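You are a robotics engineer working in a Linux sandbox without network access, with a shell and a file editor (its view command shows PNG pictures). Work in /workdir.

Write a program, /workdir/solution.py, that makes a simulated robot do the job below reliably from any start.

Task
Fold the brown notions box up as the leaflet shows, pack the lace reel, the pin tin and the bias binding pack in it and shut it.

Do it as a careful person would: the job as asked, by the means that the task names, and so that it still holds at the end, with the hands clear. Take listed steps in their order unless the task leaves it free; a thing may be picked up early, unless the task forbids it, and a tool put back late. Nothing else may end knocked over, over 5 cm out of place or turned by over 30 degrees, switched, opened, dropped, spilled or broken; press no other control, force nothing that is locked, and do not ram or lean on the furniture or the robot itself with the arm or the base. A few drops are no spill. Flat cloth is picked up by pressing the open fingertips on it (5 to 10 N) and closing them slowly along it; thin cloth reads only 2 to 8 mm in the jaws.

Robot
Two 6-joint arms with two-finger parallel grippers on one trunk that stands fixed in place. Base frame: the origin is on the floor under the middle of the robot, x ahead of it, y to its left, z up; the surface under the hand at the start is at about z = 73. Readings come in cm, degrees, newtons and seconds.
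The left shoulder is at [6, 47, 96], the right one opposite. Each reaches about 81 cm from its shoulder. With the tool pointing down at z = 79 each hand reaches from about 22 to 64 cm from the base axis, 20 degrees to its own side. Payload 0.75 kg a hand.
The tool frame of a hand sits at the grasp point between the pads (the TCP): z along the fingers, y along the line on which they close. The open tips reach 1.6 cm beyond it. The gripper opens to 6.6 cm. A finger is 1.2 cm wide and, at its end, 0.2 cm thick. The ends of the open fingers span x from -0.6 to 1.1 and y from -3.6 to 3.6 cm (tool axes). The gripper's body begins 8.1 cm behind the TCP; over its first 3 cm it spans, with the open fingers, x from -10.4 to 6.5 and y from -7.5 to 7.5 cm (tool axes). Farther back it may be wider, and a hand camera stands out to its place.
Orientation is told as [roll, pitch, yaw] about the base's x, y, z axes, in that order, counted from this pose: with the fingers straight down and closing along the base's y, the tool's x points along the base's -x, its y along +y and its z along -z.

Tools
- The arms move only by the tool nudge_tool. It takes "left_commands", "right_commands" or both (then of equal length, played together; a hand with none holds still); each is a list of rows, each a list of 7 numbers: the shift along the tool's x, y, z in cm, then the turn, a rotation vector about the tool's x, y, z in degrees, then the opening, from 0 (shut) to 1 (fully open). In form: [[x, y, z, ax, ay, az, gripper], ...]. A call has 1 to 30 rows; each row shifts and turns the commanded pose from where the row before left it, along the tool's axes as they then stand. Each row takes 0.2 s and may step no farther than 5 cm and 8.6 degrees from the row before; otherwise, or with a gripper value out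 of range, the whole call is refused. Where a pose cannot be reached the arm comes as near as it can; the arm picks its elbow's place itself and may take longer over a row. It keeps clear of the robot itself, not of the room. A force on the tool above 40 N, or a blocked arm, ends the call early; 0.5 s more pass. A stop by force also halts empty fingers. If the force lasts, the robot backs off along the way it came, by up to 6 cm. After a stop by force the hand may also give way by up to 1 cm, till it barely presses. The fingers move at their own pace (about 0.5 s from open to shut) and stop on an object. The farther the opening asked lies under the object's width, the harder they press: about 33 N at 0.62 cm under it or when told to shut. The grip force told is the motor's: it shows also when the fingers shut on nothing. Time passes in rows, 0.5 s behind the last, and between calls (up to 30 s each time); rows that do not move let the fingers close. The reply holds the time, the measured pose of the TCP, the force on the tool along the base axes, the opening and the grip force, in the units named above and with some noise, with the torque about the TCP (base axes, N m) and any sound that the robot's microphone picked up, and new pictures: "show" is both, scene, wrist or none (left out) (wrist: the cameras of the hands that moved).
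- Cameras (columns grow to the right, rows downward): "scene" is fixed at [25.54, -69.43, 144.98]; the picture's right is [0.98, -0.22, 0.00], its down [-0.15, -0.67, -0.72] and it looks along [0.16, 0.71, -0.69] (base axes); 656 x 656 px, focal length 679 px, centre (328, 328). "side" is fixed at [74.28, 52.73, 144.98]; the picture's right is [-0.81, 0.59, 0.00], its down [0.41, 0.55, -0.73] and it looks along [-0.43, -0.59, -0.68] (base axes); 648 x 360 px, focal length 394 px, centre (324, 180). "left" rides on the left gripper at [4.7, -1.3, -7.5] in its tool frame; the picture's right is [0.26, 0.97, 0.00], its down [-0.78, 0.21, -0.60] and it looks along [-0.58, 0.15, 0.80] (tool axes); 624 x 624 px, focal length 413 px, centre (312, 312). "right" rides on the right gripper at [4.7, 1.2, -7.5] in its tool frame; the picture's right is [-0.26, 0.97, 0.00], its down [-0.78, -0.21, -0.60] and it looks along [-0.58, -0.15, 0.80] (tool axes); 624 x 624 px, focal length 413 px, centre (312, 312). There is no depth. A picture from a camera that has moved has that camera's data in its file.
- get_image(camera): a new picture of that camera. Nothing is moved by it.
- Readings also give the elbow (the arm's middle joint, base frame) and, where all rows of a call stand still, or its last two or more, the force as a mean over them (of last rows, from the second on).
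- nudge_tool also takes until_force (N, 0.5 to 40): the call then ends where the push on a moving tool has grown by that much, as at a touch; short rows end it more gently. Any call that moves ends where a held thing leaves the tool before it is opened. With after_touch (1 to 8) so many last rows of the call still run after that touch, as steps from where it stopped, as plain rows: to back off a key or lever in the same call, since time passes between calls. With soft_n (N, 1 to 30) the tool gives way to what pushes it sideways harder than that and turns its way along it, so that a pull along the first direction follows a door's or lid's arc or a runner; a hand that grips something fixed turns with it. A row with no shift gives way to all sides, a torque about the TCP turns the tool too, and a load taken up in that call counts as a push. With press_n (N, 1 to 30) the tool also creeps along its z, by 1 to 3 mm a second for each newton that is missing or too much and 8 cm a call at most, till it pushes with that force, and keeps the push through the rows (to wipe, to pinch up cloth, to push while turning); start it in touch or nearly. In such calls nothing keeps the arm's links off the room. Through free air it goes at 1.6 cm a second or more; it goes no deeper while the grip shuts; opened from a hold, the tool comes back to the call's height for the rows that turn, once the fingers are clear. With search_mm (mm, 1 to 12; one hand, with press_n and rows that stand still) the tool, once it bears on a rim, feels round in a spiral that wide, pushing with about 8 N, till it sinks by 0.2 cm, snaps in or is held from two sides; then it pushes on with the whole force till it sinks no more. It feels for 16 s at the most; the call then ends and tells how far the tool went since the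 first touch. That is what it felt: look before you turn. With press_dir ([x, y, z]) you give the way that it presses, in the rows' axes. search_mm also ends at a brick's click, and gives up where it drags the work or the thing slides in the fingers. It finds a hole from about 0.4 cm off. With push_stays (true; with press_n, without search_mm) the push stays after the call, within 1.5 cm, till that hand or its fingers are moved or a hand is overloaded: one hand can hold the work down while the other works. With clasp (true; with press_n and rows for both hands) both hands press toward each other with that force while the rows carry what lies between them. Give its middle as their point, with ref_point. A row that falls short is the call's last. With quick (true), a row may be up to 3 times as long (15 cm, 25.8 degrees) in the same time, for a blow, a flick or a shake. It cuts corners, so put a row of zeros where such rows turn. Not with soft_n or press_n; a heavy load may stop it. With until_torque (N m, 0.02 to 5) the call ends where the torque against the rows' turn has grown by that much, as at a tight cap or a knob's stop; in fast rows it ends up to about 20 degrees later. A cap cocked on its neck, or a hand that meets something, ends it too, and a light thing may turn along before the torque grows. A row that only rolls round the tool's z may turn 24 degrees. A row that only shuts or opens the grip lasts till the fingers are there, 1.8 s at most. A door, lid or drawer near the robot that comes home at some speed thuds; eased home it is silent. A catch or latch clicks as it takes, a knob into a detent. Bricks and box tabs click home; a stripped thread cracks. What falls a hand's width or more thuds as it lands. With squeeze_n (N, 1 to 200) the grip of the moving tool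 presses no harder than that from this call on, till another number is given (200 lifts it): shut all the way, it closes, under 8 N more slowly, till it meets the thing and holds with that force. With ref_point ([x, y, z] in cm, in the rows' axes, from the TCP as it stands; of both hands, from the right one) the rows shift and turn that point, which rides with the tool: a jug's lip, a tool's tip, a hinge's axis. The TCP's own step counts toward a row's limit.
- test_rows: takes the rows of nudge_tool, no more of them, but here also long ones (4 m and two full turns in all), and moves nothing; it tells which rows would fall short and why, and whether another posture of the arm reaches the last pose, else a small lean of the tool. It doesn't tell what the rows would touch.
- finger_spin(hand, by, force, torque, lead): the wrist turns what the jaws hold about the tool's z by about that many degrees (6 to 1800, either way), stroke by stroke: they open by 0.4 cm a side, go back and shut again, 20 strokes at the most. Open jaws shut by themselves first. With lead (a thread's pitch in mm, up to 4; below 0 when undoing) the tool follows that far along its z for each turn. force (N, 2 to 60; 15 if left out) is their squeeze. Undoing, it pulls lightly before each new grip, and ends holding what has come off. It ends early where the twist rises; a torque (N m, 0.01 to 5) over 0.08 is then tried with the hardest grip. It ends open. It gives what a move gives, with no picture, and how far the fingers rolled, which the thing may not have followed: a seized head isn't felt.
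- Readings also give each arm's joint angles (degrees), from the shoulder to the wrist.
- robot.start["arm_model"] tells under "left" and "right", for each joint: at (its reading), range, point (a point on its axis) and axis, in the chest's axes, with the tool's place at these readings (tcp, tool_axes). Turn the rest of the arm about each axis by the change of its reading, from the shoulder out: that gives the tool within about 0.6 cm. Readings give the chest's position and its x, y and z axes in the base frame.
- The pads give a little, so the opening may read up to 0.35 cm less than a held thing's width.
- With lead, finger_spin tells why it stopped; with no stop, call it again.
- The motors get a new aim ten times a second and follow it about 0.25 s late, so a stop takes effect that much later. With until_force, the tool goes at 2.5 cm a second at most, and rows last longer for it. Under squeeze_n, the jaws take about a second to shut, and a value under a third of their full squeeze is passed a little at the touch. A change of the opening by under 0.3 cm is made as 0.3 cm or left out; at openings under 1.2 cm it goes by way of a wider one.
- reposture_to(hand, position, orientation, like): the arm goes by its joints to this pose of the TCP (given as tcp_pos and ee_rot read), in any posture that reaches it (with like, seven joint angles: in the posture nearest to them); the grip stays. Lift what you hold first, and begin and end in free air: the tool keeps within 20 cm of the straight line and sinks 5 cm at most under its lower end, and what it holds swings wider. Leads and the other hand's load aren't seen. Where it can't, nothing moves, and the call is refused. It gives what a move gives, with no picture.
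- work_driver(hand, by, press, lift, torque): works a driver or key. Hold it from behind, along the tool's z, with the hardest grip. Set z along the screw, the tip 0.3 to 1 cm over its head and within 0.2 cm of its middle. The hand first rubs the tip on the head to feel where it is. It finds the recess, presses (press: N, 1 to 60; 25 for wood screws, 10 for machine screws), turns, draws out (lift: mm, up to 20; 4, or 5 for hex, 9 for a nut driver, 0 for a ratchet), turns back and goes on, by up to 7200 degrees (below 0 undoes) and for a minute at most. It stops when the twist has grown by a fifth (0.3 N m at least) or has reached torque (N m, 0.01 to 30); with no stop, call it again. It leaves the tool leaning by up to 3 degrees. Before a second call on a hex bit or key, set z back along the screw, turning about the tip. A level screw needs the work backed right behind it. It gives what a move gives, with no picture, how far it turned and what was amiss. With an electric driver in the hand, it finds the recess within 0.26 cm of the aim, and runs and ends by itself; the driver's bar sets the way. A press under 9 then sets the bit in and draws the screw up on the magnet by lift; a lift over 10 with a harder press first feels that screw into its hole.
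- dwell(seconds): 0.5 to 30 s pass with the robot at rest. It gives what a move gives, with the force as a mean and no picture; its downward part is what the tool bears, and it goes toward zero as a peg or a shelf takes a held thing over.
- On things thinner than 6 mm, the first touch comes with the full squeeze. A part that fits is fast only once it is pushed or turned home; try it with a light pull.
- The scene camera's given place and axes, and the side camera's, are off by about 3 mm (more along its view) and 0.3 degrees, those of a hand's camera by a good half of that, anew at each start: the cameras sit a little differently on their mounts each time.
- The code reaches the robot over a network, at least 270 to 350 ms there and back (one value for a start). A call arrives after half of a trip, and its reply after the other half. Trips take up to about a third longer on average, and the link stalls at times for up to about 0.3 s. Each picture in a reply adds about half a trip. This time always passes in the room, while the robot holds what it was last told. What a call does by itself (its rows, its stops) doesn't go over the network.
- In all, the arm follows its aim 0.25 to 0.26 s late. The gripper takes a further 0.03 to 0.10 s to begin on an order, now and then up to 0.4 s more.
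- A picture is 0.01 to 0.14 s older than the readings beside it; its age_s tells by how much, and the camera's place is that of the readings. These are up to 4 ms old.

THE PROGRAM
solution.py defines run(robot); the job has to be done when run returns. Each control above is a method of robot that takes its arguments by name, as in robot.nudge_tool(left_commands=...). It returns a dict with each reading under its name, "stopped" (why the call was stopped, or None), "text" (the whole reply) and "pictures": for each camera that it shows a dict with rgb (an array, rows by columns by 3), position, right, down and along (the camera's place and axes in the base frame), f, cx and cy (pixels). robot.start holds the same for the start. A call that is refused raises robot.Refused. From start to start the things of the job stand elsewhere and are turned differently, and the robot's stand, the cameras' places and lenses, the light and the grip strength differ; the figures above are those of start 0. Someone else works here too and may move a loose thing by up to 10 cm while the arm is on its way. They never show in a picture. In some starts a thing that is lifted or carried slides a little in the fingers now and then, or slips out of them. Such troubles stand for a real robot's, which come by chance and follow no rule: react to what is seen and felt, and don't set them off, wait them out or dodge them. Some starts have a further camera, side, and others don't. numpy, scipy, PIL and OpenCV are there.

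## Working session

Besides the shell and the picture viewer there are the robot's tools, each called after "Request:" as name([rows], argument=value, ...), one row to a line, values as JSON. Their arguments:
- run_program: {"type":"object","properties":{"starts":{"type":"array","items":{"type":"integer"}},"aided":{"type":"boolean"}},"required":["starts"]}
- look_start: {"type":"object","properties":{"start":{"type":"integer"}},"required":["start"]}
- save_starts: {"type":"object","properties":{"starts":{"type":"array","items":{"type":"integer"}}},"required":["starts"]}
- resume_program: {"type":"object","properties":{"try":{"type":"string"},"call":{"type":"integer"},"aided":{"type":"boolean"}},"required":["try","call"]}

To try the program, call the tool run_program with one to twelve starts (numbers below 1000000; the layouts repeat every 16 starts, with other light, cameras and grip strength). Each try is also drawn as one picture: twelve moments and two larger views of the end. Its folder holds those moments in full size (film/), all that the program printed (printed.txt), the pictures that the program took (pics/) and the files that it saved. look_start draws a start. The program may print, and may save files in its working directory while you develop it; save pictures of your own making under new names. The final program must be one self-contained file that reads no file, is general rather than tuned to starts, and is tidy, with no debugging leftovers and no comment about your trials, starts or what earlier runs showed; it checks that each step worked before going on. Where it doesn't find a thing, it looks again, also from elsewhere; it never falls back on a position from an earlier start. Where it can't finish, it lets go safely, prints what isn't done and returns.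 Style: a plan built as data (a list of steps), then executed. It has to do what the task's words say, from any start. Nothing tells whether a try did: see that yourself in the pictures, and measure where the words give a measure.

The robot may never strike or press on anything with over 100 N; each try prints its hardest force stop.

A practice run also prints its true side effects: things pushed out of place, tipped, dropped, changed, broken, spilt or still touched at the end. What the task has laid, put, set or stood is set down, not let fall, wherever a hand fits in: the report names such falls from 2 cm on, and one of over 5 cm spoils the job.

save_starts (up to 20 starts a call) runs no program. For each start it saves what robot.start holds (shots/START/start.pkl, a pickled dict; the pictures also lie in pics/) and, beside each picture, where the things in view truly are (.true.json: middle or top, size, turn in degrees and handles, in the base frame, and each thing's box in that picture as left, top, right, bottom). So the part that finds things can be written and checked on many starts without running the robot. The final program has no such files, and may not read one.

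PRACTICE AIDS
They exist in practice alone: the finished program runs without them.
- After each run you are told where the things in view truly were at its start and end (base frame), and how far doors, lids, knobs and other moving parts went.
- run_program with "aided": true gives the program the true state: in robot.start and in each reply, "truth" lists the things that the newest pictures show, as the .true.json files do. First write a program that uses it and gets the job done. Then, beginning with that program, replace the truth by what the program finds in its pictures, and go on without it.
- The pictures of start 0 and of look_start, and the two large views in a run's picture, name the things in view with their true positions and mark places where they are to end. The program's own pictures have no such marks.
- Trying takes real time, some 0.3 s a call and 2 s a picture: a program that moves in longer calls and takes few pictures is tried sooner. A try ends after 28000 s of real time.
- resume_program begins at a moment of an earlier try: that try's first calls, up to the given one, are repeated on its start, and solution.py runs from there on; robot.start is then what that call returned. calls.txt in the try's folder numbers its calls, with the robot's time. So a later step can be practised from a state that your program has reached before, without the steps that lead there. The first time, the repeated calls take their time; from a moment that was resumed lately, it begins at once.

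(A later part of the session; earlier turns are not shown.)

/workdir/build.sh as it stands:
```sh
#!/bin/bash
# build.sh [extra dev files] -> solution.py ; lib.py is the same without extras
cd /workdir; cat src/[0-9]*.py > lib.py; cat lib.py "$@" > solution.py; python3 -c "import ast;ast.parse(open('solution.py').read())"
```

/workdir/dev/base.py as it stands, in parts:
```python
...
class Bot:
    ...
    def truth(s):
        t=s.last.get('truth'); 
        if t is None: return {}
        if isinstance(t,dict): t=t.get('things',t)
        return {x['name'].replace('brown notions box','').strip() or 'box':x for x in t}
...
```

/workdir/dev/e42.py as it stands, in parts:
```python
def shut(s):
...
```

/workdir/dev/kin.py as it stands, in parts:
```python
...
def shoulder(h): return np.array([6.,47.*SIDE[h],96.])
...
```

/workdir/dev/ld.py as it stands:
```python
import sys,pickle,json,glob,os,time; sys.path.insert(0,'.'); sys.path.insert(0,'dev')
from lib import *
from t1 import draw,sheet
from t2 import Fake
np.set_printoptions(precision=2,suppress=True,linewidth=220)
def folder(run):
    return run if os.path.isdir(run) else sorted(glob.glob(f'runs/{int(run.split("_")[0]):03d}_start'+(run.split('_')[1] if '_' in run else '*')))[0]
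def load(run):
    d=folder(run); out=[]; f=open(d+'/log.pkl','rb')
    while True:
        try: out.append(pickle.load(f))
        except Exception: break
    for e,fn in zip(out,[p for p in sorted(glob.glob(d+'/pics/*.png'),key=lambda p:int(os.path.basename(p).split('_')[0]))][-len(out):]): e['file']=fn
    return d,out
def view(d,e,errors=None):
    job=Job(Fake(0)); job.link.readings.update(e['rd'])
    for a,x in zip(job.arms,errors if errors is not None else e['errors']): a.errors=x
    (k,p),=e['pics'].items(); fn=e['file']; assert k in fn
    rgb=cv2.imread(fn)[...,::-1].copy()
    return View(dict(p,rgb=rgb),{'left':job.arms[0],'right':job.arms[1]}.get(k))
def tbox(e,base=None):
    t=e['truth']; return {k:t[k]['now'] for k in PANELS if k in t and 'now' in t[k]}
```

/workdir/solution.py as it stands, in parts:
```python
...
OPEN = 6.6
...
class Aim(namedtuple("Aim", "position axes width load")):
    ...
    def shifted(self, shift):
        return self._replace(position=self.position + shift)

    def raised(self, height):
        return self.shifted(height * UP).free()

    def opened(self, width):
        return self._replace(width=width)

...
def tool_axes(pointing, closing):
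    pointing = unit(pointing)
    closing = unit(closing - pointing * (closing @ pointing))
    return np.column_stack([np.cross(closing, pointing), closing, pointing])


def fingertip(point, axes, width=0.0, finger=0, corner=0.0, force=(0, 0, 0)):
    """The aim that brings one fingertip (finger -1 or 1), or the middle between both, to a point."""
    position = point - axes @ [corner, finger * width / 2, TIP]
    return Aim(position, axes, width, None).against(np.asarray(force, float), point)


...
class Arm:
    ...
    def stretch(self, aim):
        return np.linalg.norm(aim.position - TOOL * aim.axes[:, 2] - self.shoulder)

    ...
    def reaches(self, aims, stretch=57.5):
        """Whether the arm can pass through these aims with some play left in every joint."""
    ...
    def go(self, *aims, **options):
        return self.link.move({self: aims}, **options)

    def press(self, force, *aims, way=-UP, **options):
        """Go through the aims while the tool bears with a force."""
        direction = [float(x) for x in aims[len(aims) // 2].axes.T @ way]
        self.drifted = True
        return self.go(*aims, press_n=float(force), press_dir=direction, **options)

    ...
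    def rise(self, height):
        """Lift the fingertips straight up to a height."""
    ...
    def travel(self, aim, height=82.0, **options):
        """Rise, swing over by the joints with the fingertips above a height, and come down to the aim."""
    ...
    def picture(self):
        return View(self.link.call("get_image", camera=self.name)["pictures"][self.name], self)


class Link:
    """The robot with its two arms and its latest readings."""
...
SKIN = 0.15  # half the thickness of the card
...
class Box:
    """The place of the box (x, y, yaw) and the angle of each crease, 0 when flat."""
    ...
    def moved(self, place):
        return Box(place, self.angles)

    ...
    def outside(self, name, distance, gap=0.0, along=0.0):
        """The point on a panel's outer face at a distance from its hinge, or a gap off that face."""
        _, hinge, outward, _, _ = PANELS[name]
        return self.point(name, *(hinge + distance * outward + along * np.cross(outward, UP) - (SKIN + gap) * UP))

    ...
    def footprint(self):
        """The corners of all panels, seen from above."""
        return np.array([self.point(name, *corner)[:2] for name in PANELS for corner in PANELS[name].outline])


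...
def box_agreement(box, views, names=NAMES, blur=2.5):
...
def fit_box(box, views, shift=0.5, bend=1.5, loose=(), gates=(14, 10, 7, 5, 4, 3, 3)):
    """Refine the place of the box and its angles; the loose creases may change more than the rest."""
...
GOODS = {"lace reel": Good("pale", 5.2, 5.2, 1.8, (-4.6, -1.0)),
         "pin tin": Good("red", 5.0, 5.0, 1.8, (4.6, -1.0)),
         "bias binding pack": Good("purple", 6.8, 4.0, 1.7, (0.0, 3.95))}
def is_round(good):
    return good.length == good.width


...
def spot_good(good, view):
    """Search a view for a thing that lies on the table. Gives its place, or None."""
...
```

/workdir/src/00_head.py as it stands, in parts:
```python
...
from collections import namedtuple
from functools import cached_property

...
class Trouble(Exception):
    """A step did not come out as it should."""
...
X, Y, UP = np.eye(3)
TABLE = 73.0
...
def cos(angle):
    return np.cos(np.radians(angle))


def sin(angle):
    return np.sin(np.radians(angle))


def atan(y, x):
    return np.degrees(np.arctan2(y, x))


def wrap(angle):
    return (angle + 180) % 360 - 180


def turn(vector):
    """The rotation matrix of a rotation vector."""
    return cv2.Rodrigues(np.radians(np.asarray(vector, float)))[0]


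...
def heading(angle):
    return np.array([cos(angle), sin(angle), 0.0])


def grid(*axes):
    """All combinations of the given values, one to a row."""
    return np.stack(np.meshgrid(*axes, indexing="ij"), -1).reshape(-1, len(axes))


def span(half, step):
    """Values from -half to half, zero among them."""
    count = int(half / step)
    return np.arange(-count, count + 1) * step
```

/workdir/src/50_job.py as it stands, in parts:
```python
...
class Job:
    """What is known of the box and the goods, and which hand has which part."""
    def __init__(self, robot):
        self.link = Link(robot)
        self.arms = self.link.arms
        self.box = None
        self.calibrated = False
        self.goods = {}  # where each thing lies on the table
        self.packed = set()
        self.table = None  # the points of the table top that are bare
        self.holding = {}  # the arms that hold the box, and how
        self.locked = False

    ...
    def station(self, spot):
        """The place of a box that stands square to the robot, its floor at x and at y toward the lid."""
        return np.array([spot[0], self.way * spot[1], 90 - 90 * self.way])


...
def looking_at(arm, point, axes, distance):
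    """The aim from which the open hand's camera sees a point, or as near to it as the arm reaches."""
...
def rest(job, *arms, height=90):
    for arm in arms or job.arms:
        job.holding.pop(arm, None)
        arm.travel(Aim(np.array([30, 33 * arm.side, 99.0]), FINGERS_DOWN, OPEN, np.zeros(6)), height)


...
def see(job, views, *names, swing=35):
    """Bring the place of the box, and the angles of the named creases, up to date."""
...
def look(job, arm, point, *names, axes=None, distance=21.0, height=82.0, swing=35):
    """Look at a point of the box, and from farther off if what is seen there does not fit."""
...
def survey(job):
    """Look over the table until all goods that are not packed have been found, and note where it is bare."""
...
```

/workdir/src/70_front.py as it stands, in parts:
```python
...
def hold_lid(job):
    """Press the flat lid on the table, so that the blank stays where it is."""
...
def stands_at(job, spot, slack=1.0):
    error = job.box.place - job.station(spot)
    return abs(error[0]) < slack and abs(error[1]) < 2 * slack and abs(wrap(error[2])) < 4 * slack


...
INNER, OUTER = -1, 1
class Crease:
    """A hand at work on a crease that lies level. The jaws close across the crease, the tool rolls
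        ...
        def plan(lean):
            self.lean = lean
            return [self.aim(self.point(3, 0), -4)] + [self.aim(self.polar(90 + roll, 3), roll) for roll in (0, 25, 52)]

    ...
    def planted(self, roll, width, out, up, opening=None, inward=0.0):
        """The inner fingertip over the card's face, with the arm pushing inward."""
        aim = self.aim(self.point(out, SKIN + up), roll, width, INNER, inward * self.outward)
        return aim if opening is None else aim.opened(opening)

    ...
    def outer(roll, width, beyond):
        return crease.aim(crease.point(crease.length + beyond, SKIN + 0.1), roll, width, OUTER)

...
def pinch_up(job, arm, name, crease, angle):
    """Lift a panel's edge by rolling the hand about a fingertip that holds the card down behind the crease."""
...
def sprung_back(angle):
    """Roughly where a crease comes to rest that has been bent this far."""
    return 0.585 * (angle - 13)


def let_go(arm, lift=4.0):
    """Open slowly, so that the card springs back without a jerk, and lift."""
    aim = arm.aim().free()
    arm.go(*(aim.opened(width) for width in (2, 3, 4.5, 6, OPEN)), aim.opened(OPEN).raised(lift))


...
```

```bash
cd /workdir; cat > src/60_goods.py <<'E'


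# ---------------------------------------------------------------------------------- handling the goods

FRONT_STATION, WING_STATION, LAST_STATION = (38.0, -12.0), (38.0, -7.0), (38.0, 0.0)
PACKING_LEAN = 15
GRIP_DEPTH = 1.2

Grasp = namedtuple("Grasp", "arm direction lean")


def gripping(good, foot, direction, lean, width=0.0):
    """The aim that has the jaws across a thing that stands on this point; the tool leans in a direction."""
    ahead = heading(direction)
    axes = tool_axes(ahead * sin(lean) - UP * cos(lean), np.cross(UP, ahead))
    point = foot + (good.height - GRIP_DEPTH + 0.6 * sin(lean)) * UP + 0.5 * sin(lean) * ahead
    return fingertip(point, axes).opened(width)


def foot_of(place):
    return np.array([*place[:2], TABLE])


def radius(good):
    return good.width / 2 if is_round(good) else np.hypot(good.length, good.width) / 2


def choose_grasp(job, name, leans):
    """The most upright grasp within reach whose fingers stay clear of the other goods, or None."""
    good, place = GOODS[name], job.goods[name]
    foot, options = foot_of(place), []
    for arm in job.arms:
        radial = atan(*(foot - arm.shoulder)[1::-1])
        if is_round(good):
            directions = [(radial + skew, abs(skew) / 30) for skew in range(-90, 91, 15)]
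        else:
            directions = [(place[2] + half + skew, abs(skew) * 3 + abs(wrap(place[2] + half - radial)) / 30)
                          for half in (0, 180) for skew in (0, -10, 10, -20, 20)]
        for (direction, cost), lean in itertools.product(directions, leans):
            aim = gripping(good, foot, direction, lean)
            if arm.reaches([aim, aim.raised(6)], 58):
                fingers = foot[:2] + np.outer((-4, 4), aim.axes[:2, 1])
                room = min([np.linalg.norm(fingers - other[:2], axis=1).min() - radius(GOODS[key])
                            for key, other in job.goods.items() if key != name], default=9)
                options.append((cost + lean + 20 * max(0, 1.5 - room) + arm.stretch(aim) / 10,
                                Grasp(arm, direction, lean)))
    return min(options, key=lambda option: option[0])[1] if options else None


def pick_up(job, name, leans, height):
    """Look at a thing from close by, take it and lift it. Gives the grasp."""
    good = GOODS[name]
    for _ in range(4):
        if name not in job.goods:
            survey(job)
        grasp = choose_grasp(job, name, leans) if name in job.goods else None
        if grasp is None:
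            raise Trouble(f"the {name} is not found within reach")
        arm, expected = grasp.arm, job.goods.pop(name)
        aim = gripping(good, foot_of(expected), *grasp[1:], OPEN)
        arm.travel(looking_at(arm, foot_of(expected) + good.height * UP, aim.axes, 18), height)
        place = spot_good(good, arm.picture())
        if place is not None:
            job.goods[name] = place
            if np.linalg.norm((place - expected)[:2]) < 2 and (is_round(good) or abs(sin(place[2] - expected[2])) < 0.3):
                break
    else:
        raise Trouble(f"the {name} does not stay where it was seen")
    grasp = grasp._replace(direction=grasp.direction + (0 if is_round(good) else wrap(2 * (place[2] - expected[2])) / 2))
    aim = gripping(good, foot_of(job.goods.pop(name)), *grasp[1:], OPEN)
    arm.go(aim.raised(3), aim, step=2)
    arm.go(*[aim.opened(0)] * 7, squeeze_n=10)
    arm.go(aim.opened(0).raised(2))
    if not has(arm, good):
        if arm.width > 1:
            arm.go(aim.opened(0), *[aim] * 3)
        arm.go(aim.raised(6))
        raise Trouble(f"the {name} is not in the hand")
    return grasp


def has(arm, good):
    return abs(arm.width - good.width) < 0.6


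def set_down(name, grasp, foot, height):
    """Carry the thing over, lower it on to this point and let go."""
    good, arm = GOODS[name], grasp.arm
    aim = gripping(good, foot - 0.05 * UP, *grasp[1:])
    arm.travel(aim.raised(min(6.5, height - foot[2])), height)
    if has(arm, good):
        arm.go(aim.raised(1.5), step=2)
    if not has(arm, good):
        raise Trouble(f"the {name} has slipped from the hand")
    arm.go(aim.raised(0.5), aim)
    free = aim.opened(good.width + 0.7)
    arm.go(*[free] * 3, free.raised(1.5), free.raised(6.5), step=2)


def clearance(job, points):
    """How far points of the table are from all ground that the box will cover."""
    boxes = [job.box, job.box.moved(job.station(FRONT_STATION))]
    last = job.box.moved(job.station(LAST_STATION))
    grounds = [np.vstack([box.footprint() for box in boxes]),
               [last.point("floor", u, v)[:2] for u in (-12.5, 12.5) for v in (-12, 28)]]
    hulls = [cv2.convexHull(np.float32(ground)) for ground in grounds]
    return np.array([min(-cv2.pointPolygonTest(hull, (float(x), float(y)), True) for hull in hulls) for x, y in points])


def in_the_way(job, name):
    """Whether a thing lies where the box has to go, or too far off to be packed from there."""
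    return (name not in job.goods or clearance(job, [job.goods[name][:2]])[0] < radius(GOODS[name]) + 1.5
            or choose_grasp(job, name, [PACKING_LEAN]) is None)


def parking_spot(job, name, arm, origin):
    """The bare spot clear of the box's way, and easy to reach, that lies nearest to where the thing was."""
    size = radius(GOODS[name])
    own = grid(span(size + 1, 1), span(size + 1, 1)) + np.rint(origin[:2])
    table = np.unique(np.vstack([job.table, own[np.linalg.norm(own - origin[:2], axis=1) < size + 1]]), axis=0)
    reach = np.linalg.norm(table - arm.shoulder[:2], axis=1)
    disc = (np.linalg.norm(grid(span(9, 1), span(9, 1)), axis=1) <= size + 1.5).sum()
    bare = cKDTree(table).query_ball_point(table, size + 1.5, return_length=True) / disc
    room = np.min([np.linalg.norm(table - other[:2], axis=1) - radius(GOODS[key]) - size
                   for key, other in job.goods.items()] + [np.full(len(table), 9.0)], 0)
    cost = (np.linalg.norm(table - origin[:2], axis=1) + 300 * (1 - bare) + 20 * np.maximum(0, 3 - room)
            + 20 * np.maximum(0, size + 2.5 - clearance(job, table)) + 20 * np.maximum(0, reach - 57))
    job.table = table
    return foot_of(table[np.argmin(cost)])


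def move_aside(job, name):
    if name not in job.goods:
        return survey(job)
    origin = job.goods[name]
    grasp = pick_up(job, name, range(PACKING_LEAN, 50, 5), 82)
    spot = parking_spot(job, name, grasp.arm, origin)
    grasp = grasp._replace(direction=atan(*(spot - grasp.arm.shoulder)[1::-1]))
    set_down(name, grasp, spot, 79)
    grasp.arm.travel(looking_at(grasp.arm, spot, grasp.arm.aim().axes, 20))
    place = spot_good(GOODS[name], grasp.arm.picture())
    if place is not None:
        job.goods[name] = place
E
sed -i '/^FRONT_STATION = 38.0, -12.0/d' src/70_front.py
cat > src/72_wall.py <<'E'


# ---------------------------------------------------------------------------------- the front wall

def inspect_front(job, *names, swing=35):
    crease = Crease(job.box, job.front, "front wall")
    look(job, job.front, crease.point(4, 1), *names, axes=crease.axes(0), distance=25, height=85, swing=swing)


def crease_inner_wall(job):
    """Lift the inner wall's edge, then take it at its root and bend both creases of the wall top."""
    hold_lid(job)
    arm = job.front
    if job.box["inner wall"] < 3:
        inspect_front(job, "inner wall")
    if job.box["inner wall"] + job.box["wall top"] < 24:
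        pinch_up(job, arm, "inner wall", Crease(job.box, arm, "inner wall"), job.box["inner wall"])
        return inspect_front(job, "inner wall")
    crease = Crease(job.box, arm, "wall top")

    def rolled(roll, width, opening=None, inward=0.0, out=-0.7):
        return crease.planted(roll, width, out, 0.3 + 0.2 * sin(roll), opening, inward)

    arm.travel(rolled(0, OPEN), 79)
    arm.steady = True
    arm.press(15, *[rolled(0, OPEN)] * 5)
    arm.press(18, *(rolled(0, width, None, 4) for width in np.linspace(6, 3, 6)), squeeze_n=200)
    arm.press(20, *(rolled(0, width, None, 4) for width in (2.6, 2.15, 1.7)))
    arm.press(20, *[rolled(0, 1.55, 1.25, 6)] * 4, squeeze_n=12)
    for rolls, width in ((range(3, 13, 3), 1.4), (range(16, 29, 4), 1.2), (range(32, 53, 4), 1.0)):
        arm.press(20, *(rolled(roll, width, 0, 6) for roll in rolls))
    arm.press(20, *[rolled(52, 0.8, 0, 6, -0.4)] * 6, squeeze_n=200)
    arm.press(15, *(rolled(roll, 0.8, 0, 4, -0.4) for roll in range(45, 9, -7)))
    arm.steady = False
    free = crease.planted(10, 3, -1.3, 0.6)
    arm.go(free, free, free, crease.planted(10, 5, -2, 5))
    job.box = job.box.bent({"wall top": 42, "inner wall": 40})
    inspect_front(job, "inner wall", "wall top", swing=42)


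def raise_front_wall(job):
    """Take the inner wall by its faces and draw the front wall upright with it."""
    hold_lid(job)
    arm, box = job.front, job.box
    crease = Crease(box, arm, "front wall")
    rolled = box["wall top"] + box["inner wall"]

    def carrying(wall, roll, width=0.0):
        bent = box.bent({"front wall": wall, "wall top": roll / 2, "inner wall": roll / 2})
        return crease.aim(bent.outside("inner wall", 2.5, -SKIN), wall + roll - 90).opened(width)

    first = box["front wall"]
    arm.travel(carrying(first, rolled, 4), 81 + 4 * sin(first))
    arm.go(*[carrying(first, rolled)] * 4, squeeze_n=200)
    arm.go(*(carrying(*angles) for angles in ((15, 80), (30, 74), (45, 66), (60, 58), (75, 52), (90, 48))
             if angles[0] > first), step=1)
    arm.go(carrying(75, 58), carrying(60, 70), carrying(47, 80), step=1)
    let_go(arm)
    job.box = box.bent({"front wall": sprung_back(84)})
    inspect_front(job, "front wall", "wall top", "inner wall", swing=20)


def roll_inner_wall(job):
    """Push the wall upright by the inner wall, and squeeze that in over the ears until its tabs catch."""
    hold_lid(job)
    arm, box = job.front, job.box
    crease = Crease(box, arm, "front wall")
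    wall, top, inner = (box[name] for name in ("front wall", "wall top", "inner wall"))

    def bent(*angles):
        return box.bent(dict(zip(("front wall", "wall top", "inner wall"), angles)))

    def leading(wall, more, inward=0.0, down=0.0, gap=0.0):
        point = bent(wall, top + more, inner + more).outside("inner wall", 3.6, gap)
        return fingertip(point, crease.axes(-34), 4.7, INNER * crease.sense, 0, inward * crease.outward + down * UP)

    def clamping(top, inner, distance, inward, down, squeeze):
        ahead = bent(88, top, inner).outside("inner wall", distance)
        behind = bent(88, top, inner).outside("front wall", min(3.3, (ahead - crease.origin)[2]))
        chord = ahead - behind
        axes, width = crease.axes(-atan(chord[2], -chord @ crease.outward)), np.linalg.norm(chord)
        aim = fingertip(behind, axes, width, OUTER * crease.sense, 0, inward * crease.outward + down * UP)
        return aim.opened(max(0, width - 0.12 - squeeze / 53))

    arm.travel(leading(wall, 0, gap=1.5), 85)
    arm.go(leading(55, 2, 1), leading(70, 5, 2, 2), leading(82, 8, 2, 3), step=1)
    for stage in ((58, 56, 3.6, 2, 3, 2), (66, 65, 3.6, 2, 4, 3), (74, 74, 3.6, 3, 5, 5), (78, 82, 3.7, 4, 7, 6)):
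        arm.go(clamping(*stage), step=0.4, spin=3)
    arm.go(*(clamping(80, 90 + 2 * row, 3.8 + 0.04 * row, 4, 10, 60) for row in range(6)), squeeze_n=25)
    arm.go(*[clamping(90, 90, 4, 3, 16, 60)] * 4, squeeze_n=200)
    aim = arm.aim().free()
    arm.go(*[aim.opened(2.5)] * 3, *[aim.opened(6)] * 3, aim.opened(OPEN).raised(6))
    outcomes = [bent(90, 76, 103), bent(*map(sprung_back, (88, 80, 95)))]
    arm.travel(looking_at(arm, crease.point(0, 3), crease.axes(0), 23), 85)
    views = [arm.picture()]
    job.box = max(outcomes, key=lambda box: np.array([1, -0.4]) @ box_agreement(fit_box(box, views, bend=5), views))
    if not see(job, views, "front wall", "wall top", "inner wall", swing=12):
        raise Trouble("the front wall is not seen as expected")


def press_wall_top(job):
    """Press the wall top down, so that the tabs click into their slots."""
    hold_lid(job)
    arm = job.front
    point = job.box.outside("wall top", 0.55)
    axes = tool_axes(-UP, job.box.across * job.way)
    axes = max((axes, axes @ turn(180 * UP)), key=lambda axes: axes[:, 0] @ (arm.shoulder - point))
    aim = fingertip(point + 0.3 * UP, axes).opened(1.5)
    arm.travel(aim)
    arm.steady, job.link.sounds = True, ""
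    for force in (8, 16, 25):
        arm.press(force, *[aim] * 6)
    arm.rise(83)
    job.clicks += job.link.sounds.count("click")
    job.box = job.box.bent({"wall top": 90, "inner wall": 90})
    inspect_front(job, "front wall", "wall top", "inner wall", swing=15)
E
sed -i 's/        self.locked = False/        self.clicks = 0/' src/50_job.py
cat > src/90_plan.py <<'E'


# ---------------------------------------------------------------------------------- the plan

Step = namedtuple("Step", "title action done tries")


def for_each(names, title, action, done, tries):
    return [Step(title.format(name), partial(action, name=name), partial(done, name=name), tries) for name in names]


def stands(least):
    return lambda job, name: job.box[name] >= least


PLAN = [
    Step("find the blank", calibrate, lambda job: job.calibrated, 3),
    Step("find the goods", survey, lambda job: len(job.goods) == len(GOODS), 2),
    *for_each(GOODS, "get the {} out of the way", move_aside, lambda job, name: not in_the_way(job, name), 4),
    Step("lay the blank ready", slide_blank, lambda job: stands_at(job, FRONT_STATION), 5),
    *for_each(("right side", "left side"), "fold the {} up", raise_side, stands(78), 9),
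    *for_each(("right front ear", "left front ear", "right back ear", "left back ear"),
              "fold the {} in", fold_ear, stands(72), 3),
    Step("crease the inner wall", crease_inner_wall, lambda job: job.box["wall top"] > 28, 8),
    Step("fold the front wall up", raise_front_wall, lambda job: job.box["front wall"] > 30, 3),
    Step("roll the inner wall over", roll_inner_wall, lambda job: job.box["front wall"] > 78, 4),
    Step("lock the tabs", press_wall_top, lambda job: job.clicks >= 2, 3),
]


def back_off(job):
    """Free every hand that does not hold the box, and lift it clear."""
    for arm in job.arms:
        if arm not in job.holding:
            with suppress(Trouble):
                aim, arm.steady = arm.aim().free(), False
                aim = aim.opened(min(OPEN, arm.width + 1.5))
                arm.go(aim, aim, aim, aim.shifted(-3 * aim.axes[:, 2]), squeeze_n=200)
            with suppress(Trouble):
                arm.rise(88)


def carry_out(job, step):
    for _ in range(step.tries):
        if step.done(job):
            return True
        try:
            step.action(job)
        except Trouble as trouble:
            print(f"{step.title}: {trouble}")
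            back_off(job)
    return step.done(job)


def execute(job, plan):
    for number, step in enumerate(plan):
        if not carry_out(job, step):
            print("Not done: " + "; ".join(step.title for step in plan[number:]))
            break
    else:
        print("The box is folded, packed and shut.")
    job.holding.clear()
    back_off(job)
    with suppress(Trouble):
        rest(job)


def run(robot):
    execute(Job(robot), PLAN)
E
sed -i 's/^from functools import cached_property/from contextlib import suppress\nfrom functools import cached_property, partial/' src/00_head.py
cat > src/dev_log.py <<'E'


# ---- development only
import pickle, time, sys, base64, zlib, traceback
np.set_printoptions(precision=2, suppress=True, linewidth=220)
SHORT={'left side':'LS','right side':'RS','left front ear':'LF','right front ear':'RF','left back ear':'LB','right back ear':'RB','front wall':'FW','wall top':'WT','inner wall':'IW','back wall':'BW','lid':'LID','left wing':'LW','right wing':'RW','flap':'FL'}
class Dev: n=0; truth={}; log=None; tag=''; now={}; job=None; states={}; last={}; gauge=None; step=0; start=None; stop=None; seen={}
_call=Link.call
def call(self,control,**kw):
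    Dev.n+=1
    try: r=_call(self,control,**kw)
    except Trouble: Dev.n-=1; raise
    ex=[l for l in r['text'].split('\n') if l.startswith(('stopped','heard')) or 'out of reach' in l] if control!='test_rows' else []
    ex=[e[:110] for e in ex if 'left the tool' not in e or Dev.tag.startswith(('get','pack'))]
    if ex: print(f'   #{Dev.n}',*ex)
    if r.get('pictures'):
        t=r.get('truth') or []
        t=t.get('things',t) if isinstance(t,dict) else t
        Dev.now={x['name'].replace('brown notions box','').strip().replace('lid flap','flap').replace('lid wing','wing') or 'box':x for x in t}; Dev.truth.update(Dev.now); Dev.seen.update(Dev.now)
        if Dev.log is None: Dev.log=open('log.pkl','wb')
        j=Dev.job
        pickle.dump(dict(n=Dev.n,tag=Dev.tag,rd={k:v for k,v in self.readings.items() if k not in('pictures','truth','text')},pics={k:{a:b for a,b in p.items() if a!='rgb'} for k,p in r['pictures'].items()},truth=Dev.now,errors=[a.errors for a in self.arms],shift=[a.camera_shift for a in self.arms],box=(j.box.place,j.box.angles) if j and j.box else None),Dev.log); Dev.log.flush()
    return r
Link.call=call
def compare(job,tag=''):
    b=job.box; T=Dev.seen; Dev.seen={}; d=''
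    if b is None: return
    if 'box' in T:
        d=b.place-[*T['box']['centre'][:2],T['box']['yaw']]; d[2]=(d[2]+90)%180-90; d=d.round(1)
    o=[]
    for k,s in SHORT.items():
        t=T[k]['now'] if k in T else None; bad=t is not None and abs(t-b[k])>3.5
        if bad or abs(b[k]-Dev.last.get(k,0))>3: o.append(f'{s}={b[k]:.0f}'+(f'/{t:.0f}' if t is not None else '')+'!'*bad); Dev.last[k]=b[k]
    print(f"{tag} #{Dev.n} t={job.link.readings['time_s']:.0f}",b.place.round(1),d,*o)
def peek(job,cam,tag=''):
    job.link.call('get_image',camera=cam); print('   peek',tag,Dev.n,*(f"{s}={Dev.now[k]['now']:.0f}" for k,s in SHORT.items() if k in Dev.now and abs(Dev.now[k]['now']-job.box[k])>2.5),Dev.now.get('box',{}).get('centre'),Dev.now.get('box',{}).get('yaw'))
def snapshot(job):
    A=[{k:v for k,v in a.__dict__.items() if k!='link'} for a in job.arms]
    J={k:v for k,v in job.__dict__.items() if k not in('link','arms','holding','box')}
    return dict(n=Dev.n,step=Dev.tag,arms=A,job=J,box=job.box and (job.box.place,job.box.angles),holding={a.name:v for a,v in job.holding.items()},model={k:job.link.readings[k] for k in('arm_model','chest position')},cams=list(job.link.robot.start['pictures']))
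class Stop(Exception): pass
_carry=carry_out
def carry_out(job,step):
    if Dev.stop and step.title.startswith(Dev.stop): raise Stop
    def act(job):
        Dev.tag=step.title; Dev.states[Dev.n]=pickle.dumps(snapshot(job)); pickle.dump(Dev.states,open('states.pkl','wb')); n=Dev.n
        try: step.action(job)
        finally: compare(job,f'{n}:{step.title[:26]}')
    return _carry(job,step._replace(action=act))
class Resumed:
    def __init__(s,r,S): s._r=r; s.start={**r.start,**S['model'],'pictures':dict.fromkeys(S['cams'])}
    def __getattr__(s,k): return getattr(s._r,k)
def make_job(robot):
    if not Dev.start: job=Dev.job=Job(robot); return job,0
    S=pickle.loads(zlib.decompress(base64.b64decode(Dev.start))); job=Dev.job=Job(Resumed(robot,S)); Dev.n=S['n']
    for a,d in zip(job.arms,S['arms']): a.__dict__.update(d)
    job.__dict__.update(S['job']); job.box=S['box'] and Box(*S['box']); job.holding={a:S['holding'][a.name] for a in job.arms if a.name in S['holding']}
    if job.box: Dev.last=dict(job.box.angles)
    return job,([s.title for s in PLAN]+[S['step']]).index(S['step'])
def run(robot):
    job,first=make_job(robot)
    try: execute(job,PLAN[first:])
    except Stop: Dev.states[Dev.n]=pickle.dumps(dict(snapshot(job),step=[s.title for s in PLAN if s.title.startswith(Dev.stop)][0])); pickle.dump(Dev.states,open('states.pkl','wb')); print('stop at',Dev.n)
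E
cat > dev.sh <<'E'
#!/bin/bash
# dev.sh [run call] [stop title] [extra file]: build a development solution.py
cd /workdir; python3 - "$@" <<'P'
import sys,glob,pickle,zlib,base64
a=sys.argv[1:]+['']*4; s=''
if a[0] and a[0]!='-':
    r=a[0].split('_'); d=glob.glob(f'runs/{int(r[0]):03d}_start'+(r[1] if len(r)>1 else '*'))[0]; S=pickle.load(open(d+'/states.pkl','rb'))
    s+=f"Dev.start={base64.b64encode(zlib.compress(S[int(a[1])]))!r}\n"; print(d,pickle.loads(S[int(a[1])])['step'])
if a[2] and a[2]!='-': s+=f"Dev.stop={a[2]!r}\n"
if a[3]: s+=open(a[3]).read()
open('tmp/extra.py','w').write(s)
P
./build.sh src/dev_log.py tmp/extra.py
E
chmod +x dev.sh; ./dev.sh - - "fold the left side"; python3 - <<'E'
s=open('/workdir/dev/ld.py').read()
s=s.replace("a.errors=x\n","a.errors=x\n    for a,x in zip(job.arms,e.get('shift',[])): a.camera_shift=x\n")
open('/workdir/dev/ld.py','w').write(s)
E
python3 -m pyflakes solution.py 2>/dev/null | head
```

```text
(no output)
```

Request:
run_program(starts=[5,13], aided=true)

```text
start 5: the program ran to its end; ended at 245 s after 130 calls; force stops 0; side effects: none; picture: runs/078_start5/film.png
truly, at the start (base frame, cm): brown notions box middle [43.2, -3.2, 73.1], turned -21.0 degrees; lace reel middle [71.1, 22.8, 73.9], turned 151.0 degrees; brown notions box inside top [43.3, -3.0, 73.3], turned -21.0 degrees; pin tin middle [35.5, -29.9, 73.9], turned 60.0 degrees; bias binding pack middle [41.3, 30.1, 73.8], turned -95.0 degrees; brown notions box inner wall middle [37.9, -17.0, 73.1], turned to 0.0 degrees (shut 90.0, open 0.0); brown notions box left front ear middle [29.5, -8.1, 73.1], turned to -0.0 degrees (shut 90.0, open 0.0); brown notions box wall top middle [38.9, -14.5, 73.1], turned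 to -0.0 degrees (shut 90.0, open 0.0); brown notions box front wall middle [39.9, -11.9, 73.1], turned to -0.0 degrees (shut 90.0, open 0.0); brown notions box left side middle [32.9, 0.8, 73.1], turned to 0.0 degrees (shut 90.0, open 0.0); brown notions box left back ear middle [36.2, 9.4, 73.1], turned to 0.0 degrees (shut 90.0, open 0.0); brown notions box left lid wing middle [40.5, 17.6, 73.1], turned to 0.0 degrees (shut 90.0, open 0.0); brown notions box right front ear middle [50.1, -16.0, 73.1], turned to -0.0 degrees (shut 90.0, open 0.0); brown notions box right side middle [53.6, -7.2, 73.1], turned to 0.0 degrees (shut 90.0, open 0.0); brown notions box lid middle [49.7, 13.7, 73.1], turned to -0.0 degrees (shut 90.0, open 0.0); brown notions box back wall middle [46.6, 5.5, 73.1], turned to -0.0 degrees (shut 90.0, open 0.0)
truly, at the end (base frame, cm): brown notions box middle [43.2, -3.2, 73.1], turned -21.0 degrees; lace reel middle [59.9, 29.0, 73.9], turned 153.0 degrees; brown notions box inside top [43.3, -3.0, 73.3], turned -21.0 degrees; pin tin middle [35.7, -34.1, 73.9], turned 83.0 degrees; bias binding pack middle [41.2, 34.9, 73.8], turned -18.0 degrees; brown notions box inner wall middle [37.9, -17.0, 73.1], turned to 0.0 degrees (shut 90.0, open 0.0); brown notions box left lid wing middle [40.5, 17.6, 73.1], turned to 0.0 degrees (shut 90.0, open 0.0); brown notions box wall top middle [38.9, -14.5, 73.1], turned to -0.0 degrees (shut 90.0, open 0.0); folded red blouse middle [46.8, 51.5, 75.7], turned -89.0 degrees; brown notions box front wall middle [39.9, -11.9, 73.1], turned to -0.0 degrees (shut 90.0, open 0.0); brown notions box left back ear middle [36.2, 9.4, 73.1], turned to 0.0 degrees (shut 90.0, open 0.0); folded red blouse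 middle [47.5, 50.7, 73.9], turned -91.0 degrees; brown notions box left front ear middle [29.5, -8.1, 73.1], turned to -0.0 degrees (shut 90.0, open 0.0); brown notions box lid flap middle [52.7, 21.5, 73.1], turned to 0.0 degrees (shut 90.0, open 0.0); brown notions box right front ear middle [50.1, -16.0, 73.1], turned to -0.0 degrees (shut 90.0, open 0.0); brown notions box lid middle [49.7, 13.7, 73.1], turned to -0.0 degrees (shut 90.0, open 0.0)
truly, parts that move: brown notions box inner wall turns from 90 (shut) to 0 (open) degrees: 0 at the start, 0 to 0 on the way, 0 at the end; brown notions box left front ear turns from 90 (shut) to 0 (open) degrees: -0 at the start, -0 to -0 on the way, -0 at the end; brown notions box wall top turns from 90 (shut) to 0 (open) degrees: -0 at the start, -0 to -0 on the way, -0 at the end; brown notions box front wall turns from 90 (shut) to 0 (open) degrees: -0 at the start, -0 to -0 on the way, -0 at the end; brown notions box left side turns from 90 (shut) to 0 (open) degrees: 0 at the start, 0 to 0 on the way, 0 at the end; brown notions box left back ear turns from 90 (shut) to 0 (open) degrees: 0 at the start, 0 to 0 on the way, 0 at the end; brown notions box left lid wing turns from 90 (shut) to 0 (open) degrees: 0 at the start, 0 to 0 on the way, 0 at the end; brown notions box right front ear turns from 90 (shut) to 0 (open) degrees: -0 at the start, -0 to -0 on the way, -0 at the end
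0:find the blank #42 t=74 [ 43.4  -3.1 -21.5] [ 0.2  0.1 -0.5]
42:find the goods #54 t=97 [ 43.4  -3.1 -21.5] [ 0.2  0.1 -0.5]
54:get the lace reel out of t #67 t=121 [ 43.4  -3.1 -21.5] [ 0.2  0.1 -0.5]
67:get the pin tin out of the #80 t=146 [ 43.4  -3.1 -21.5] [ 0.2  0.1 -0.5]
80:get the bias binding pack  #94 t=175 [ 43.4  -3.1 -21.5] [ 0.2  0.1 -0.5]
94:lay the blank ready #98 t=183 [ 43.3  -3.1 -21.4] [ 0.1  0.1 -0.4]
lay the blank ready: the work is out of the right hand's reach
102:lay the blank ready #105 t=196 [ 43.3  -3.1 -21.5] [ 0.1  0.1 -0.5]
lay the blank ready: the work is out of the right hand's reach
108:lay the blank ready #111 t=207 [ 43.3  -3.1 -21.6] [ 0.1  0.1 -0.6]
lay the blank ready: the work is out of the right hand's reach
114:lay the blank ready #117 t=219 [ 43.3  -3.1 -21.5] [ 0.1  0.1 -0.5]
lay the blank ready: the work is out of the right hand's reach
120:lay the blank ready #123 t=231 [ 43.3  -3.1 -21.5] [ 0.1  0.1 -0.5]
lay the blank ready: the work is out of the right hand's reach
Not done: lay the blank ready; fold the right side up; fold the left side up; fold the right front ear in; fold the left front ear in; fold the right back ear in; fold the left back ear in; crease the inner wall; fold the front wall up; roll the inner wall over; lock the tabs

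start 13: the program ran to its end; ended at 159 s after 92 calls; force stops 0; side effects: none; picture: runs/078_start13/film.png
truly, at the start (base frame, cm): brown notions box middle [38.1, -4.3, 73.1], turned 35.0 degrees; lace reel middle [40.6, 38.3, 73.9], turned 8.0 degrees; brown notions box inside top [38.0, -4.1, 73.3], turned 35.0 degrees; pin tin middle [31.2, -34.2, 73.9], turned -76.0 degrees; bias binding pack middle [41.6, 29.5, 73.8], turned 83.0 degrees; brown notions box left side middle [29.0, -10.5, 73.1], turned to 0.0 degrees (shut 90.0, open 0.0); brown notions box left front ear middle [34.4, -18.3, 73.1], turned to -0.0 degrees (shut 90.0, open 0.0); brown notions box right lid wing middle [35.9, 16.6, 73.1], turned to 0.0 degrees (shut 90.0, open 0.0); brown notions box lid middle [27.8, 10.7, 73.1], turned to -0.0 degrees (shut 90.0, open 0.0); brown notions box front wall middle [43.4, -11.9, 73.1], turned to -0.0 degrees (shut 90.0, open 0.0); brown notions box lid flap middle [23.1, 17.5, 73.1], turned to 0.0 degrees (shut 90.0, open 0.0); brown notions box wall top middle [44.9, -14.2, 73.1], turned to -0.0 degrees (shut 90.0, open 0.0); brown notions box left back ear middle [23.7, -2.9, 73.1], turned to 0.0 degrees (shut 90.0, open 0.0); brown notions box inner wall middle [46.4, -16.4, 73.1], turned to -0.0 degrees (shut 90.0, open 0.0); brown notions box right back ear middle [41.9, 9.6, 73.1], turned to 0.0 degrees (shut 90.0, open 0.0); brown notions box back wall middle [32.8, 3.4, 73.1], turned to -0.0 degrees (shut 90.0, open 0.0)
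truly, at the end (base frame, cm): brown notions box middle [38.1, -4.3, 73.1], turned 35.0 degrees; lace reel middle [40.6, 38.3, 73.9], turned 8.0 degrees; brown notions box inside top [38.0, -4.1, 73.3], turned 35.0 degrees; pin tin middle [31.2, -34.2, 73.9], turned -76.0 degrees; bias binding pack middle [50.5, 35.1, 73.8], turned 165.0 degrees; brown notions box left front ear middle [34.4, -18.3, 73.1], turned to -0.0 degrees (shut 90.0, open 0.0); brown notions box lid flap middle [23.1, 17.5, 73.1], turned to 0.0 degrees (shut 90.0, open 0.0); brown notions box right lid wing middle [35.9, 16.6, 73.1], turned to 0.0 degrees (shut 90.0, open 0.0); button bowl middle [44.0, -62.0, 87.4], turned 0.0 degrees; brown notions box lid middle [27.8, 10.7, 73.1], turned to -0.0 degrees (shut 90.0, open 0.0); brown notions box left side middle [29.0, -10.5, 73.1], turned to 0.0 degrees (shut 90.0, open 0.0); folded red blouse middle [41.8, 56.5, 75.7], turned -89.0 degrees; brown notions box inner wall middle [46.4, -16.4, 73.1], turned to -0.0 degrees (shut 90.0, open 0.0); brown notions box wall top middle [44.9, -14.2, 73.1], turned to -0.0 degrees (shut 90.0, open 0.0); folded red blouse middle [42.5, 55.7, 73.9], turned -91.0 degrees; brown notions box front wall middle [43.4, -11.9, 73.1], turned to -0.0 degrees (shut 90.0, open 0.0)
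truly, parts that move: brown notions box left side turns from 90 (shut) to 0 (open) degrees: 0 at the start, 0 to 0 on the way, 0 at the end; brown notions box left front ear turns from 90 (shut) to 0 (open) degrees: -0 at the start, -0 to -0 on the way, -0 at the end; brown notions box right lid wing turns from 90 (shut) to 0 (open) degrees: 0 at the start, 0 to 0 on the way, 0 at the end; brown notions box lid turns from 90 (shut) to 0 (open) degrees: -0 at the start, -0 to -0 on the way, -0 at the end; brown notions box front wall turns from 90 (shut) to 0 (open) degrees: -0 at the start, -0 to -0 on the way, -0 at the end; brown notions box lid flap turns from 90 (shut) to 0 (open) degrees: 0 at the start, 0 to 0 on the way, 0 at the end; brown notions box wall top turns from 90 (shut) to 0 (open) degrees: -0 at the start, -0 to -0 on the way, -0 at the end; brown notions box left back ear turns from 90 (shut) to 0 (open) degrees: 0 at the start, 0 to 0 on the way, 0 at the end
0:find the blank #42 t=72 [37.8 -3.9 34.9] [-0.3  0.4 -0.1]
42:find the goods #54 t=94 [37.8 -3.9 34.9] [-0.3  0.4 -0.1]
54:get the bias binding pack  #67 t=120 [37.8 -3.9 34.9] [-0.3  0.4 -0.1]
67:lay the blank ready #70 t=124 [37.8 -3.9 34.9] [-0.3  0.4 -0.1]
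lay the blank ready: the work is out of the left hand's reach
72:lay the blank ready #74 t=130 [37.8 -4.  34.9] [-0.3  0.3 -0.1]
lay the blank ready: the work is out of the left hand's reach
76:lay the blank ready #78 t=135 [37.8 -4.  34.9] [-0.3  0.3 -0.1]
lay the blank ready: the work is out of the left hand's reach
80:lay the blank ready #82 t=140 [37.8 -4.  34.9] [-0.3  0.3 -0.1]
lay the blank ready: the work is out of the left hand's reach
84:lay the blank ready #86 t=146 [37.7 -4.  34.9] [-0.4  0.3 -0.1]
lay the blank ready: the work is out of the left hand's reach
Not done: lay the blank ready; fold the right side up; fold the left side up; fold the right front ear in; fold the left front ear in; fold the right back ear in; fold the left back ear in; crease the inner wall; fold the front wall up; roll the inner wall over; lock the tabs
```

```bash
cd /workdir && ls && ls src dev runs | tail -150 && wc -l src/*.py && cat build.sh dev.sh
```

```text
build.sh
dev
dev.sh
lib.py
lib0.py
mk.sh
pics
plot.py
runs
sheet.py
shots
solution.py
src
start0
tmp
base.py
box.py
e1.py
e10.py
e11.py
e12.py
e13.py
e14.py
e15.py
e16.py
e17.py
e18.py
e19.py
e2.py
e20.py
e21.py
e22.py
e23.py
e24.py
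e25.py
e26.py
e27.py
e28.py
e29.py
e3.py
e30.py
e31.py
e32.py
e33.py
e34.py
e35.py
e36.py
e37.py
e38.py
e39.py
e4.py
e40.py
e41.py
e42.py
e5.py
e6.py
e7.py
e8.py
e9.py
fit0.py
fitlib.py
h1.py
kin.py
ld.py
mot.py
ops.py
r1.py
t1.py
t2.py

runs:
002_start4
003_start4
004_start4
005_start4
006_start4
007_start4
007_start9
008_start9
009_start9
010_start9
011_start9
012_start9
013_start9
014_start9
015_start9
016_start9
017_start9
018_start9
019_start9
020_start9
021_start9
022_start9
023_start9
024_start9
025_start9
026_start9
027_start9
028_start9
029_start9
030_start9
031_start9
032_start9
033_start9
034_start9
035_start9
036_start9
037_start9
038_start9
039_start9
040_start9
041_start9
042_start9
043_start9
044_start9
045_start9
046_start9
047_start9
048_start9
049_start9
050_start9
051_start9
052_start9
053_start9
054_start9
055_start9
056_start9
057_start9
058_start9
059_start9
060_start9
061_start9
062_start9
063_start9
064_start9
065_start9
066_start9
067_start9
068_start9
069_start9
070_start9
071_start9
072_start9
073_start9
074_start9
075_start9
076_start9
077_start4
077_start9
078_start13
078_start5

src:
00_head.py
10_arm.py
20_box.py
30_vision.py
35_calib.py
37_goods.py
50_job.py
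60_goods.py
70_front.py
72_wall.py
90_plan.py
dev_log.py
   73 src/00_head.py
  311 src/10_arm.py
  132 src/20_box.py
  303 src/30_vision.py
   64 src/35_calib.py
   84 src/37_goods.py
  147 src/50_job.py
  143 src/60_goods.py
  242 src/70_front.py
  116 src/72_wall.py
   69 src/90_plan.py
   63 src/dev_log.py
 1747 total
#!/bin/bash
# build.sh [extra dev files] -> solution.py ; lib.py is the same without extras
cd /workdir; cat src/[0-9]*.py > lib.py; cat lib.py "$@" > solution.py; python3 -c "import ast;ast.parse(open('solution.py').read())"
#!/bin/bash
# dev.sh [run call] [stop title] [extra file]: build a development solution.py
cd /workdir; python3 - "$@" <<'P'
import sys,glob,pickle,zlib,base64
a=sys.argv[1:]+['']*4; s=''
if a[0] and a[0]!='-':
    r=a[0].split('_'); d=glob.glob(f'runs/{int(r[0]):03d}_start'+(r[1] if len(r)>1 else '*'))[0]; S=pickle.load(open(d+'/states.pkl','rb'))
    s+=f"Dev.start={base64.b64encode(zlib.compress(S[int(a[1])]))!r}\n"; print(d,pickle.loads(S[int(a[1])])['step'])
if a[2] and a[2]!='-': s+=f"Dev.stop={a[2]!r}\n"
if a[3]: s+=open(a[3]).read()
open('tmp/extra.py','w').write(s)
P
./build.sh src/dev_log.py tmp/extra.py
```

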